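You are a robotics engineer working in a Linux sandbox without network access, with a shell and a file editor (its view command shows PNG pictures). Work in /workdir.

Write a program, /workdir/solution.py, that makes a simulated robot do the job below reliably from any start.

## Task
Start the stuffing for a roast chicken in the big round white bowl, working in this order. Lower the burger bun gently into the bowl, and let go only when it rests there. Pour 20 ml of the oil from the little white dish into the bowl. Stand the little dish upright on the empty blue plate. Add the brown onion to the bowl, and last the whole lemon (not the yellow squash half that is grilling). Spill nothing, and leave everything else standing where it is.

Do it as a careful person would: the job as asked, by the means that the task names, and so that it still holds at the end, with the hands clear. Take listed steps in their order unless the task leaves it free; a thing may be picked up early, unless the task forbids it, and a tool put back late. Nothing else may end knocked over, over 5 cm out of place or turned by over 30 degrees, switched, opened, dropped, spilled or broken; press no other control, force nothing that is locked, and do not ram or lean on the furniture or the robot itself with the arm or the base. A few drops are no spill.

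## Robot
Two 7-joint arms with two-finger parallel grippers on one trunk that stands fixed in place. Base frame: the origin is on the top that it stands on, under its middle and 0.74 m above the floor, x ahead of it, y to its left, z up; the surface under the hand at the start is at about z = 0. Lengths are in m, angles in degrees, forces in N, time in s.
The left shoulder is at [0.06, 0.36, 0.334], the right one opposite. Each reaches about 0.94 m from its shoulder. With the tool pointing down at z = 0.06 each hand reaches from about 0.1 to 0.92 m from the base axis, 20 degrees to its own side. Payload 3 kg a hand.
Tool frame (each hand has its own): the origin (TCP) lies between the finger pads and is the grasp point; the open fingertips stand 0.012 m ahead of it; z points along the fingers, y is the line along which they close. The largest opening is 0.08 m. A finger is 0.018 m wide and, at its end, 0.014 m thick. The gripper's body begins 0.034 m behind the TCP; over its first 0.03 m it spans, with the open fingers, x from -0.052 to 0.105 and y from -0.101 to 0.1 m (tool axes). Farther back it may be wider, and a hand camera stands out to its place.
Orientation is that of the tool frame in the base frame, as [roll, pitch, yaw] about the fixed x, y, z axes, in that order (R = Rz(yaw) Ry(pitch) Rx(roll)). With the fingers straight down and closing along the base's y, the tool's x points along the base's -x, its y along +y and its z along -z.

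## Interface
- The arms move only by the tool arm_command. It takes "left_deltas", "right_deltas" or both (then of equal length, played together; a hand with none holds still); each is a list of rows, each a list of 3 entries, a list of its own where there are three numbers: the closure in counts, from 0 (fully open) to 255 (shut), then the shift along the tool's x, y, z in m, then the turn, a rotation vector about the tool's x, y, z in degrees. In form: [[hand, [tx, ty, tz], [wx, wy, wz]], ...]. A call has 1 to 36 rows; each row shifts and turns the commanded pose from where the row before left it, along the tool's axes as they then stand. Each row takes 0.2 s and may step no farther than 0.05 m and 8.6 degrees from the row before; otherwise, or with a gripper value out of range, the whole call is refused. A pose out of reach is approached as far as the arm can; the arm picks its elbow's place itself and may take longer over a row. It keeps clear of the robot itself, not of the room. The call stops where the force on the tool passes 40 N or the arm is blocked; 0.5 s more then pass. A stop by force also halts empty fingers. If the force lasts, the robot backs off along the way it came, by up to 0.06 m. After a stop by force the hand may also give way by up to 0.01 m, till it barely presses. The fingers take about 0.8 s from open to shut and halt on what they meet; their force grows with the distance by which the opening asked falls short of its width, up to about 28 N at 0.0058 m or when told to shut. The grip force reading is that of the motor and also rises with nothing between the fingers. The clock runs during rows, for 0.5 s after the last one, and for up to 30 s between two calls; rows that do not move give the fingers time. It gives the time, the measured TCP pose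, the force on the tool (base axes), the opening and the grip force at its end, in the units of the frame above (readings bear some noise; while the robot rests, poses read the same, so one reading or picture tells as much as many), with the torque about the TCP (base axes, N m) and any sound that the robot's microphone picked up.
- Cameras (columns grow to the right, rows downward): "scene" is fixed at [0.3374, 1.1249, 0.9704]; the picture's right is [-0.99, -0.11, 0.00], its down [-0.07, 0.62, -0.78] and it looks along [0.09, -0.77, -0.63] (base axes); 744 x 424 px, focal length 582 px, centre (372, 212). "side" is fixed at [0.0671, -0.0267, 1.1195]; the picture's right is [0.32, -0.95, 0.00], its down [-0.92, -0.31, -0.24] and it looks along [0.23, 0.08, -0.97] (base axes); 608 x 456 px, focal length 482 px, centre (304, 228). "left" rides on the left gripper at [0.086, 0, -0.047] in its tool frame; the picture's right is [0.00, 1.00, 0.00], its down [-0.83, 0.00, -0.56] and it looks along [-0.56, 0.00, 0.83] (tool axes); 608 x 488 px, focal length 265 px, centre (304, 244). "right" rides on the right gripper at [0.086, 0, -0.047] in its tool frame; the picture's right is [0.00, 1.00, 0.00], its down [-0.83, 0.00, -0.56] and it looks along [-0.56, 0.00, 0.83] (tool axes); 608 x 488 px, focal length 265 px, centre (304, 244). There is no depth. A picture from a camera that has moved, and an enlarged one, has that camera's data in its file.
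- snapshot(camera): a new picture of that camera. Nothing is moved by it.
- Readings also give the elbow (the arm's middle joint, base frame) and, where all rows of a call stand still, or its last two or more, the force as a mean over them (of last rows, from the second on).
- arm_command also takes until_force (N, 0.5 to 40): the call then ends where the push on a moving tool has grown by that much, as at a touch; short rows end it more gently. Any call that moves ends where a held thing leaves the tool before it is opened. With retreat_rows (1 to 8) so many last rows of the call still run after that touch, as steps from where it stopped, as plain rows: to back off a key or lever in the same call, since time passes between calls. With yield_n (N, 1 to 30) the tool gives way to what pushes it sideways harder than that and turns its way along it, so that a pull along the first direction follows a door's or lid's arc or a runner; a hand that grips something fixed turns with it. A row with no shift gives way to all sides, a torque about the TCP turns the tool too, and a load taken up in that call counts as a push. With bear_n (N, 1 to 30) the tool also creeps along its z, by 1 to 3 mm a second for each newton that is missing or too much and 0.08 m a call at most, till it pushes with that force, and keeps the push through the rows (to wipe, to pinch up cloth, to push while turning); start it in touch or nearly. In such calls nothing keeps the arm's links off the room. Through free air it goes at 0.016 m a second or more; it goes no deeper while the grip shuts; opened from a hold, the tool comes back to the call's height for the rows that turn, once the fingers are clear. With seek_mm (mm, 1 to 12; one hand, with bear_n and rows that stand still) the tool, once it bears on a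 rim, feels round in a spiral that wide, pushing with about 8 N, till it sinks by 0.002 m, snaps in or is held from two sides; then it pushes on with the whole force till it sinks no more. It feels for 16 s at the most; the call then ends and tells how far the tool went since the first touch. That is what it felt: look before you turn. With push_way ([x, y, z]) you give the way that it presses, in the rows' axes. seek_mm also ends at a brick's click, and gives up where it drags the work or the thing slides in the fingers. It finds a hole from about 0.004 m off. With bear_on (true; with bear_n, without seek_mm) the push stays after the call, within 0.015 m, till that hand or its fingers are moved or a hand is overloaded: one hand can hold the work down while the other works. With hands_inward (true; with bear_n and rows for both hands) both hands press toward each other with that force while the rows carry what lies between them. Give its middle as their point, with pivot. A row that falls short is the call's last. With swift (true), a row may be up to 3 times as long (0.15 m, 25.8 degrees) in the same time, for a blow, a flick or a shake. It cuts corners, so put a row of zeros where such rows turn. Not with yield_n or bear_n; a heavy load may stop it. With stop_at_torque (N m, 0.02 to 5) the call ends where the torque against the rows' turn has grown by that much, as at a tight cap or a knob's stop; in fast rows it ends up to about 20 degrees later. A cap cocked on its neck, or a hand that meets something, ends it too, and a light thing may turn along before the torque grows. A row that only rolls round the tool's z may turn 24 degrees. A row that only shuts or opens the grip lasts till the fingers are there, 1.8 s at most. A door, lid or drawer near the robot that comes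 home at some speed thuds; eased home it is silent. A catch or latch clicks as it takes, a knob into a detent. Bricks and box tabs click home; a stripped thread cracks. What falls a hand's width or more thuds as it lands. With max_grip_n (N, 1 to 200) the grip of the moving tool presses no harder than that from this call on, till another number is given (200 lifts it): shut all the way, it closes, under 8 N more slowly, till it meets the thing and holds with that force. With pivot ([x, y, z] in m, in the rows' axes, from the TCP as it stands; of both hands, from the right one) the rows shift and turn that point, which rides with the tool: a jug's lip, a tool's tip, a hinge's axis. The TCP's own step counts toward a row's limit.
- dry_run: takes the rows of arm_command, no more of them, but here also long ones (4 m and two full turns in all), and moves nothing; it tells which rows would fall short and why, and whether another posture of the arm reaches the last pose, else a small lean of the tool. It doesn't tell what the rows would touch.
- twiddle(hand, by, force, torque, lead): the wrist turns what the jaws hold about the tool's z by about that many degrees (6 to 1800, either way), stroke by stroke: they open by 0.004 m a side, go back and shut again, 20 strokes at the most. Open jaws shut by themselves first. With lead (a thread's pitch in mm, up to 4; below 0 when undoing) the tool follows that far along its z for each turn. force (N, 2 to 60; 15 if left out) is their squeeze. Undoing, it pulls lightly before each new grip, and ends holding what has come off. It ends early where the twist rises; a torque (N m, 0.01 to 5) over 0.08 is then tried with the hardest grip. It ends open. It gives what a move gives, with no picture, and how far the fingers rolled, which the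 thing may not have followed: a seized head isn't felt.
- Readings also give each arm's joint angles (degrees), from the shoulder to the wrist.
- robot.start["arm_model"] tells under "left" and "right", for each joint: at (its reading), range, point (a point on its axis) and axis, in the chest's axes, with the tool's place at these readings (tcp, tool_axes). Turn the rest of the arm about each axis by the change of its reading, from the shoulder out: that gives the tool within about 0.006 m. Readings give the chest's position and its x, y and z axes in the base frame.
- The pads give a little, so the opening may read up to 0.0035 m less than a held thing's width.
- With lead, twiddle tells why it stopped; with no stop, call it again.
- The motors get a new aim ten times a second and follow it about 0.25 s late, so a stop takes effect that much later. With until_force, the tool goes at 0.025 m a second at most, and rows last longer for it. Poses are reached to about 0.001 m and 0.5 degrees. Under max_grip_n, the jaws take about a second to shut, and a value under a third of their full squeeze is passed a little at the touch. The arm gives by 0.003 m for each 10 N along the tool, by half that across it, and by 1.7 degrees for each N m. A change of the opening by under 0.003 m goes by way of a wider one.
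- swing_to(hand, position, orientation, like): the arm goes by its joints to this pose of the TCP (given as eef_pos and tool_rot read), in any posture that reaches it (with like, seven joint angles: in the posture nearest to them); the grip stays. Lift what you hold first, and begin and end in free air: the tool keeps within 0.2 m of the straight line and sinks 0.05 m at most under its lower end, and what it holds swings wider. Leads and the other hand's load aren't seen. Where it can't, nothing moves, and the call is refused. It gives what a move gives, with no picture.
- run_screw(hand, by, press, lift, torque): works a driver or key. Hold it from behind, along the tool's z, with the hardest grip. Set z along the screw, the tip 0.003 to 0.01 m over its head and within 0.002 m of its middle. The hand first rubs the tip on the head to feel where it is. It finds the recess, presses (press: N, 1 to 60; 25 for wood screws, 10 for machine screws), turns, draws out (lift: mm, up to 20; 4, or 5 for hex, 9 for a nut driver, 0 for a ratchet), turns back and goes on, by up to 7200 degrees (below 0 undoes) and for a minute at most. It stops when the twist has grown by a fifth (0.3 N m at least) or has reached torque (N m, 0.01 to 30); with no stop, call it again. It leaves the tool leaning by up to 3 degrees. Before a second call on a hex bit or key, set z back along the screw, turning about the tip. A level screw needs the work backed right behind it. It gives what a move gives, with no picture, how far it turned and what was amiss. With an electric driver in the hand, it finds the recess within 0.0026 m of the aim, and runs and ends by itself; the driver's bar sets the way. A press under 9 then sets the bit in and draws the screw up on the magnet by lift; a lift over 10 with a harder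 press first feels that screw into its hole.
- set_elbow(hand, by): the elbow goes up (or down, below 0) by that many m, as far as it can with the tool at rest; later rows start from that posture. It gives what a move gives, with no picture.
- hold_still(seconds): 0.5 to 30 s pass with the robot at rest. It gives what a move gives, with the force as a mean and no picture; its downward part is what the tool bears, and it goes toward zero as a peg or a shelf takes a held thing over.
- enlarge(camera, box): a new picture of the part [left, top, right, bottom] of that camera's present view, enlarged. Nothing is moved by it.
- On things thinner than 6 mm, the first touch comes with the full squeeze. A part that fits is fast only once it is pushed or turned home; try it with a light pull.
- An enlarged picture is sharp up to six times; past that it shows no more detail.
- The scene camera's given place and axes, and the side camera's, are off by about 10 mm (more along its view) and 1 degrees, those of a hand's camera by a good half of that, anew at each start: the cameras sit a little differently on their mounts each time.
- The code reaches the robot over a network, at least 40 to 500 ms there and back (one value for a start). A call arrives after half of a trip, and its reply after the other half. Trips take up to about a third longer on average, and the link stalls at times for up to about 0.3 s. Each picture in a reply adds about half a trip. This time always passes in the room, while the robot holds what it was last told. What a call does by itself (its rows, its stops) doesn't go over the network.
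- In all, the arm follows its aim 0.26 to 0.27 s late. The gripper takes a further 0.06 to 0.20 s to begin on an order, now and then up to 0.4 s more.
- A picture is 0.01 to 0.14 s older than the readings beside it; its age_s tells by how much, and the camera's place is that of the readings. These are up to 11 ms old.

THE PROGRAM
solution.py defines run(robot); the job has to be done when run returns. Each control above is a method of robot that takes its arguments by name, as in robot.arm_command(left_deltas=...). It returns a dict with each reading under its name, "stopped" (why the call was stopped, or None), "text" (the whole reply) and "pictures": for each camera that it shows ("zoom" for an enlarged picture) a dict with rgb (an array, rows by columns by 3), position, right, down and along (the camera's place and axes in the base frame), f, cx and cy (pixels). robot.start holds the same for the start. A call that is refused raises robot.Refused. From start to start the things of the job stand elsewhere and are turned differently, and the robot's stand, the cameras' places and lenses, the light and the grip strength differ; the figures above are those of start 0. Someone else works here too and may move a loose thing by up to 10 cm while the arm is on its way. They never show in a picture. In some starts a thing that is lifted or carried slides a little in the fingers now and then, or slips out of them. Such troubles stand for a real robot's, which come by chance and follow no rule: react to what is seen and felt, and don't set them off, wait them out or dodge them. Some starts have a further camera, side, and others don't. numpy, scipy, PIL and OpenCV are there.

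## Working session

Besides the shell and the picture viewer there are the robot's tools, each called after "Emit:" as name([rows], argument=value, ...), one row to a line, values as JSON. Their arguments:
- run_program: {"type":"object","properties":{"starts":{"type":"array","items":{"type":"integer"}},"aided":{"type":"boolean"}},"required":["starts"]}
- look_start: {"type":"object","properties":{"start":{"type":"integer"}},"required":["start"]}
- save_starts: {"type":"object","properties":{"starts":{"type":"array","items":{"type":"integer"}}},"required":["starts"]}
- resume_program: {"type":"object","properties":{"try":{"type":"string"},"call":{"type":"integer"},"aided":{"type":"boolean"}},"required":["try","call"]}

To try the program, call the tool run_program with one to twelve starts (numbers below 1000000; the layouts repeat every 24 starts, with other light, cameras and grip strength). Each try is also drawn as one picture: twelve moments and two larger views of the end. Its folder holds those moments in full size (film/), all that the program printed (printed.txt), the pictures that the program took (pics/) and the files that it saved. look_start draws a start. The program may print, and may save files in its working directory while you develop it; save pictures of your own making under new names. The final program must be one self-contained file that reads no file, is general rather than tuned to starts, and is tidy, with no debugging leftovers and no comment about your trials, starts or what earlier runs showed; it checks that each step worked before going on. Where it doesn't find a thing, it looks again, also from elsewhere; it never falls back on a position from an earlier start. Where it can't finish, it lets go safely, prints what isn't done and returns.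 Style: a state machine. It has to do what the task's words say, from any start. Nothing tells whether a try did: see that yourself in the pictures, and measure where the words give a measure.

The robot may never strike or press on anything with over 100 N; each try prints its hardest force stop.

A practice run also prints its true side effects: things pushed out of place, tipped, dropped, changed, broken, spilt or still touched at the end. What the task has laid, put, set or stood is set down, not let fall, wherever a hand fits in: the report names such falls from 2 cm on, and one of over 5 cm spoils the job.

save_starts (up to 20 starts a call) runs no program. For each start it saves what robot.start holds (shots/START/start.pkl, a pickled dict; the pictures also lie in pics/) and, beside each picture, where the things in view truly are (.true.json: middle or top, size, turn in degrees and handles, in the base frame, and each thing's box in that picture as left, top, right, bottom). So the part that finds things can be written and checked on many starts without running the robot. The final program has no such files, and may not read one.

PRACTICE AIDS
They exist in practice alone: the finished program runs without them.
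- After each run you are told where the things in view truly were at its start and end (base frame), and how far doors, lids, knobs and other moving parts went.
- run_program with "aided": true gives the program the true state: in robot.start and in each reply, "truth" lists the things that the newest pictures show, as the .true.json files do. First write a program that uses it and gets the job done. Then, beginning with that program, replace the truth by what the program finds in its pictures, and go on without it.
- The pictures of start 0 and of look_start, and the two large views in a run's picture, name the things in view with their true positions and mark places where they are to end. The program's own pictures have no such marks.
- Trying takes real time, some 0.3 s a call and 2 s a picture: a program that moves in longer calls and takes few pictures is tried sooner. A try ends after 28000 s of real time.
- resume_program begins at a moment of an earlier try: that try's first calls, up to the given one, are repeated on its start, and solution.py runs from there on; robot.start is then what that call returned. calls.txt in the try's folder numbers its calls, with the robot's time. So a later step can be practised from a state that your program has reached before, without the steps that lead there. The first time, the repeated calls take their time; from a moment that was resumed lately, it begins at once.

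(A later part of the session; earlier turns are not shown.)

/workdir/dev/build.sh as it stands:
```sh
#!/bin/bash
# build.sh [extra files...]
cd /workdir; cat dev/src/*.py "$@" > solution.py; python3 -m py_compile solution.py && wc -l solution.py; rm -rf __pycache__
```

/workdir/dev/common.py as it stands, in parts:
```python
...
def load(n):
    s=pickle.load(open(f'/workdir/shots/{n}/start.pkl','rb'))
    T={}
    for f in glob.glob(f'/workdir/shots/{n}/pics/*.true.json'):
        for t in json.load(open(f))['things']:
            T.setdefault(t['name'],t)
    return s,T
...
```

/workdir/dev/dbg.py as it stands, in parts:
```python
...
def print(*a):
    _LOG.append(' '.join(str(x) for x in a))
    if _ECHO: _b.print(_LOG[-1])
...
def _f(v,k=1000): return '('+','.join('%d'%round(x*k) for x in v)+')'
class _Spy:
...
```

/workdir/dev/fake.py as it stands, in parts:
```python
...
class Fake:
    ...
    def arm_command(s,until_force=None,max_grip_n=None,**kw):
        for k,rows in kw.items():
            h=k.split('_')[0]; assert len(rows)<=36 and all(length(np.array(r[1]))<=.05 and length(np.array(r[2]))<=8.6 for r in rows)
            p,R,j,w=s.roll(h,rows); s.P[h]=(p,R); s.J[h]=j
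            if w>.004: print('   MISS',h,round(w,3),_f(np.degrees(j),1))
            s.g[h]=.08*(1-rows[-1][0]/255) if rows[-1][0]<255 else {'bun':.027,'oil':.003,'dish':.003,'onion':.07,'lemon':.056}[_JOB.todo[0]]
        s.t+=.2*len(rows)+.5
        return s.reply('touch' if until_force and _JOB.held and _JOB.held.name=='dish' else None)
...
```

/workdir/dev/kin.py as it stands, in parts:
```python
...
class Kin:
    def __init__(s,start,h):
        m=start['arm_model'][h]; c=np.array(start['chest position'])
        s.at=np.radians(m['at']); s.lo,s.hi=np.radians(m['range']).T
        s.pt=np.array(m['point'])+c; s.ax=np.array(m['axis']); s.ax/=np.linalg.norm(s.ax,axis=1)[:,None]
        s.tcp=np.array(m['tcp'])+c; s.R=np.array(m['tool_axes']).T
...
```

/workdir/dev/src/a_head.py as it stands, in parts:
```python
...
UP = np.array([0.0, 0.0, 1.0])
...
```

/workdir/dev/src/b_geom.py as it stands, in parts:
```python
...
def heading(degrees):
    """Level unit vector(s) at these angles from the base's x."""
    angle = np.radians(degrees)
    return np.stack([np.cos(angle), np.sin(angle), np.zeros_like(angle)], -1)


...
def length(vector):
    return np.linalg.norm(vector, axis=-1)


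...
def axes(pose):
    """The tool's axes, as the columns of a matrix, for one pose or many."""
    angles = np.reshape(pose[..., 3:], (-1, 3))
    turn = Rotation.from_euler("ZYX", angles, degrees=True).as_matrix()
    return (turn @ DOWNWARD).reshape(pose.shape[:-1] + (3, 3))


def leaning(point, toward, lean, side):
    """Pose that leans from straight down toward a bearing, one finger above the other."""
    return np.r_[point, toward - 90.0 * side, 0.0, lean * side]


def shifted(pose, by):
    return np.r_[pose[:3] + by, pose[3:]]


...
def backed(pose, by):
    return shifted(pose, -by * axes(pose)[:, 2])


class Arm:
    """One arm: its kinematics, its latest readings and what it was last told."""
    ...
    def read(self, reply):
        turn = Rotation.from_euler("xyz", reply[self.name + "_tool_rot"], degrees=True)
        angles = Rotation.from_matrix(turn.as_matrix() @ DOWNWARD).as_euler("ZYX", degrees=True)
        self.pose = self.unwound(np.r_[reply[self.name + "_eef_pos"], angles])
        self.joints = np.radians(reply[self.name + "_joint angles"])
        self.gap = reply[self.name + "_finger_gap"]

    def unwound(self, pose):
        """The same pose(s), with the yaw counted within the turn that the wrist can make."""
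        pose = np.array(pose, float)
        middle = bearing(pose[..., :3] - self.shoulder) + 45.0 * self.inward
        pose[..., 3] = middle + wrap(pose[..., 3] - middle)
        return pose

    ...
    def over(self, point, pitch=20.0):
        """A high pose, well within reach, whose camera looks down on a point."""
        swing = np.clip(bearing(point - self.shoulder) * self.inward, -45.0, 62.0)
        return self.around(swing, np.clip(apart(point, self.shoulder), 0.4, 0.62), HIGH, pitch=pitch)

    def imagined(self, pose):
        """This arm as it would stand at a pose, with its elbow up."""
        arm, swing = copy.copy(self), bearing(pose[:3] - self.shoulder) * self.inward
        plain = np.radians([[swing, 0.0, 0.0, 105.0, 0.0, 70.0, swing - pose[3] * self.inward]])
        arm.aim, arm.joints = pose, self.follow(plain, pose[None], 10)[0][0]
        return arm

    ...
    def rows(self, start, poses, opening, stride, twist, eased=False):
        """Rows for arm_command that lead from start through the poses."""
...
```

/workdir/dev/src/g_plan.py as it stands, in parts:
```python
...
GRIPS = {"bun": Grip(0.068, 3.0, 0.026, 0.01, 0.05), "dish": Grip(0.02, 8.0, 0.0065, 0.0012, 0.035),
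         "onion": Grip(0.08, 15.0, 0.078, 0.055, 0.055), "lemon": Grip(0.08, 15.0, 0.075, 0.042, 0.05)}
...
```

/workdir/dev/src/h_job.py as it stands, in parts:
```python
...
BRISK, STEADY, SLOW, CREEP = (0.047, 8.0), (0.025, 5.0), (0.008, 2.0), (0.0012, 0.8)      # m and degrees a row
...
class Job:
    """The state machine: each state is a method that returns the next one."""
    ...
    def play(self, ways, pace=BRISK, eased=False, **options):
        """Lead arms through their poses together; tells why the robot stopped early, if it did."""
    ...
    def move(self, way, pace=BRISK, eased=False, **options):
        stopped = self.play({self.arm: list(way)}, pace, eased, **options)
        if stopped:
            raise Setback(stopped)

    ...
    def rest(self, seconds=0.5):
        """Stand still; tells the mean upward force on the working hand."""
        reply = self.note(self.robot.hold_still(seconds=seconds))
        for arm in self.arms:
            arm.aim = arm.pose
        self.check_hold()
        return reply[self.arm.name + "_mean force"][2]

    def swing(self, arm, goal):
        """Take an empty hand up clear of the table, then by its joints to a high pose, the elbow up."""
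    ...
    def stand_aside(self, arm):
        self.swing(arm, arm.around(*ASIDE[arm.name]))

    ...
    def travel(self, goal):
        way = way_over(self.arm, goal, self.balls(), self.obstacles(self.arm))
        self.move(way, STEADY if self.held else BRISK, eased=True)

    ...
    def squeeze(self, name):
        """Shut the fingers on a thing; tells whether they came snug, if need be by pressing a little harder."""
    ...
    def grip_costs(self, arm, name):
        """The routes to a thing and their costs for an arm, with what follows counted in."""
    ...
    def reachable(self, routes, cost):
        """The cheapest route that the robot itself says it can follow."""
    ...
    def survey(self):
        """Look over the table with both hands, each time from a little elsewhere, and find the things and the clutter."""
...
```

Emit:
run_program(starts=[7,14,6], aided=true)

```text
start 7: the program ran to its end; ended at 641 s after 380 calls; force stops 0; side effects: spilled 6 ml or g; something was spilt; picture: runs/028_start7/film.png
truly, at the start (base frame, m): burger bun middle [0.32, 0.178, 0.138]; white vegetable bowl middle [0.634, -0.153, 0.033], turned 171.0 degrees; white oil dish middle [0.435, -0.361, 0.015], turned -7.0 degrees; blue meat plate middle [0.58, 0.16, 0.013], turned -90.0 degrees; onion middle [0.23, 0.369, 0.039], turned 123.0 degrees; lemon middle [0.417, -0.069, 0.029]; lid middle [0.65, -0.48, 0.282], turned -70.0 degrees; yellow squash half middle [0.487, 0.43, 0.209], turned -90.0 degrees; thick chicken breast middle [0.558, 0.535, 0.216]; pepper mill middle [0.67, -0.4, 0.09], turned -90.0 degrees; olive oil bottle middle [0.65, -0.48, 0.144], turned -70.0 degrees; salt shaker middle [0.58, -0.39, 0.044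], turned -90.0 degrees; barbecue sauce bottle flip lid middle [0.38, -0.49, 0.2], turned to -0.0 degrees (shut 0.0, open 150.0); drink can middle [0.32, 0.18, 0.058], turned -90.0 degrees; dial middle [0.5, -0.48, 0.048], turned to 0.0 degrees (shut 0.0, open 355.0); cast iron grate middle [0.565, 0.632, 0.193], turned -85.0 degrees
truly, at the end (base frame, m): burger bun middle [0.32, 0.178, 0.138]; white vegetable bowl middle [0.634, -0.153, 0.033], turned 171.0 degrees; white oil dish middle [0.435, -0.361, 0.015], turned -16.0 degrees; blue meat plate middle [0.58, 0.16, 0.013], turned -90.0 degrees; onion middle [0.23, 0.369, 0.039], turned 123.0 degrees; lemon middle [0.417, -0.069, 0.029]; salt shaker middle [0.58, -0.39, 0.044], turned -90.0 degrees; dial middle [0.5, -0.48, 0.048], turned to 0.0 degrees (shut 0.0, open 355.0); kitchen timer middle [0.5, -0.48, 0.017], turned -90.0 degrees; barbecue sauce bottle middle [0.38, -0.49, 0.098], turned -10.0 degrees; barbecue sauce bottle flip lid middle [0.38, -0.49, 0.2], turned to -0.0 degrees (shut 0.0, open 150.0); pepper mill middle [0.67, -0.4, 0.09], turned -90.0 degrees; olive oil bottle middle [0.65, -0.48, 0.144], turned -70.0 degrees; thick chicken breast middle [0.558, 0.535, 0.216]; yellow squash half middle [0.487, 0.43, 0.209], turned -90.0 degrees; chicken strip middle [0.548, 0.658, 0.206]
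truly, parts that move: barbecue sauce bottle flip lid turns from 0 (shut) to 150 (open) degrees: -0 at the start, -0 to -0 on the way, -0 at the end; dial turns from 0 (shut) to 355 (open) degrees: 0 at the start, 0 to 0 on the way, 0 at the end
#0 t44 az-70 F0.1 z [25. 25. 25. 45.] gap [3.9 3.9 3.9 5.5] tilt 21
#2 t86 az-91 F3.5 z [25. 26. 25. 25. 79.] gap [2.9 2.9 2.9 2.9 0.1] tilt 0
grips 30

start 14: the program ran to its end; ended at 657 s after 427 calls; force stops 0; side effects: spilled 10 ml or g; something was spilt; picture: runs/028_start14/film.png
truly, at the start (base frame, m): burger bun middle [0.37, 0.128, 0.138]; white vegetable bowl middle [0.654, -0.231, 0.033], turned -106.0 degrees; white oil dish middle [0.456, -0.256, 0.015], turned 168.0 degrees; blue meat plate middle [0.63, 0.11, 0.013], turned -90.0 degrees; onion middle [0.277, 0.339, 0.039], turned -60.0 degrees; lemon middle [0.419, -0.068, 0.029]; lid middle [0.7, -0.53, 0.282], turned -70.0 degrees; barbecue sauce bottle flip lid middle [0.43, -0.54, 0.2], turned to -0.0 degrees (shut 0.0, open 150.0); yellow squash half middle [0.537, 0.38, 0.209], turned -90.0 degrees; olive oil bottle middle [0.7, -0.53, 0.144], turned -70.0 degrees; pepper mill middle [0.72, -0.45, 0.09], turned -90.0 degrees; salt shaker middle [0.63, -0.44, 0.044], turned -90.0 degrees; barbecue sauce bottle middle [0.43, -0.54, 0.098], turned -10.0 degrees; dial middle [0.55, -0.53, 0.048], turned to 0.0 degrees (shut 0.0, open 355.0); thick chicken breast middle [0.608, 0.485, 0.216]; drink can middle [0.37, 0.13, 0.058], turned -90.0 degrees
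truly, at the end (base frame, m): burger bun middle [0.37, 0.128, 0.138]; white vegetable bowl middle [0.654, -0.231, 0.033], turned -106.0 degrees; white oil dish middle [0.455, -0.255, 0.015], turned 169.0 degrees; blue meat plate middle [0.63, 0.11, 0.013], turned -90.0 degrees; onion middle [0.277, 0.339, 0.039], turned -60.0 degrees; lemon middle [0.419, -0.068, 0.029]; salt shaker middle [0.63, -0.44, 0.044], turned -90.0 degrees; thick chicken breast middle [0.608, 0.485, 0.216]; barbecue sauce bottle middle [0.43, -0.54, 0.098], turned -10.0 degrees; dial middle [0.55, -0.53, 0.048], turned to 0.0 degrees (shut 0.0, open 355.0); yellow squash half middle [0.537, 0.38, 0.209], turned -90.0 degrees; kitchen timer middle [0.55, -0.53, 0.017], turned -90.0 degrees; cast iron grate middle [0.615, 0.582, 0.193], turned -85.0 degrees; barbecue sauce bottle flip lid middle [0.43, -0.54, 0.2], turned to -0.0 degrees (shut 0.0, open 150.0); drink can middle [0.37, 0.13, 0.058], turned -90.0 degrees; pepper mill middle [0.72, -0.45, 0.09], turned -90.0 degrees
truly, parts that move: barbecue sauce bottle flip lid turns from 0 (shut) to 150 (open) degrees: -0 at the start, -0 to -0 on the way, -0 at the end; dial turns from 0 (shut) to 355 (open) degrees: 0 at the start, 0 to 0 on the way, 0 at the end
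#0 t42 az-211 F0.3 z [25. 25. 26. 25. 76.] gap [4.5 4.5 4.5 4.5 0. ] tilt 0
#5 t134 az-226 F0.3 z [25. 24. 41.] gap [4.3 4.3 0.9] tilt 0
#6 t148 az-219 F0.2 z [25. 25. 25. 56.] gap [3.6 3.6 3.6 0. ] tilt 0
#13 t274 az-217 F0.0 z [25. 25. 25. 25. 74.] gap [3.7 3.7 3.7 3.7 0. ] tilt 0
#18 t363 az-214 F1.0 z [25.] gap [7.3] tilt 0
#23 t447 az-231 F0.2 z [24.] gap [8.] tilt 1
#25 t477 az-203 F2.8 z [25. 25. 25. 25. 28.] gap [4.9 4.9 4.9 4.9 4.6] tilt 1
grips 35

start 6: the program ran to its end; ended at 651 s after 361 calls; force stops 0; side effects: spilled 10 ml or g; something was spilt; picture: runs/028_start6/film.png
truly, at the start (base frame, m): burger bun middle [0.32, 0.078, 0.138]; white vegetable bowl middle [0.615, -0.233, 0.033], turned -101.0 degrees; white oil dish middle [0.413, -0.255, 0.015], turned 41.0 degrees; blue meat plate middle [0.58, 0.06, 0.013], turned -90.0 degrees; onion middle [0.209, 0.236, 0.039], turned 87.0 degrees; lemon middle [0.275, -0.124, 0.029]; lid middle [0.65, -0.58, 0.282], turned -70.0 degrees; pepper mill middle [0.67, -0.5, 0.09], turned -90.0 degrees; barbecue sauce bottle flip lid middle [0.38, -0.59, 0.2], turned to -0.0 degrees (shut 0.0, open 150.0); olive oil bottle middle [0.65, -0.58, 0.144], turned -70.0 degrees; thick chicken breast middle [0.558, 0.435, 0.216]; salt shaker middle [0.58, -0.49, 0.044], turned -90.0 degrees; short tongs middle [0.818, 0.154, 0.019], turned 175.0 degrees; dial middle [0.5, -0.58, 0.048], turned to 0.0 degrees (shut 0.0, open 355.0); barbecue sauce bottle middle [0.38, -0.59, 0.098], turned -10.0 degrees; drink can middle [0.32, 0.08, 0.058], turned -90.0 degrees
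truly, at the end (base frame, m): burger bun middle [0.32, 0.078, 0.138]; white vegetable bowl middle [0.615, -0.233, 0.033], turned -101.0 degrees; white oil dish middle [0.411, -0.248, 0.015], turned 50.0 degrees; blue meat plate middle [0.58, 0.06, 0.013], turned -90.0 degrees; onion middle [0.209, 0.236, 0.039], turned 87.0 degrees; lemon middle [0.275, -0.124, 0.029]; chicken strip middle [0.549, 0.558, 0.206]; drink can middle [0.32, 0.08, 0.058], turned -90.0 degrees; thick chicken breast middle [0.558, 0.435, 0.216]; cast iron grate middle [0.565, 0.532, 0.193], turned -85.0 degrees; flat chicken breast middle [0.566, 0.641, 0.21]; salt shaker middle [0.58, -0.49, 0.044], turned -90.0 degrees; courgette piece middle [0.483, 0.711, 0.21], turned -96.0 degrees; yellow squash half middle [0.487, 0.33, 0.209], turned -90.0 degrees; courgette piece middle [0.539, 0.719, 0.212], turned -82.0 degrees; courgette piece middle [0.608, 0.739, 0.21], turned -88.0 degrees
truly, parts that move: barbecue sauce bottle flip lid turns from 0 (shut) to 150 (open) degrees: -0 at the start, -0 to -0 on the way, -0 at the end; dial turns from 0 (shut) to 355 (open) degrees: 0 at the start, 0 to 0 on the way, 0 at the end
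#6 t179 az-131 F0.2 z [25. 24. 25. 44.] gap [4.5 4.5 4.5 5.8] tilt 23
#8 t221 az-128 F0.0 z [25.] gap [7.8] tilt 1
#9 t235 az-141 F0.4 z [25. 25. 40.] gap [3.9 3.9 0. ] tilt 0
#12 t294 az-131 F1.0 z [24.] gap [7.9] tilt 1
#14 t328 az-136 F0.5 z [24.] gap [7.5] tilt 0
#20 t448 az-129 F0.3 z [24.] gap [7.9] tilt 1
#24 t526 az-116 F0.2 z [25. 24. 25. 25. 80.] gap [3.5 3.5 3.5 3.5 0. ] tilt 0
#26 t567 az-115 F3.4 z [24. 25. 25. 25. 27.] gap [3.2 3.2 3.2 3.2 2.7] tilt 1
grips 30
```

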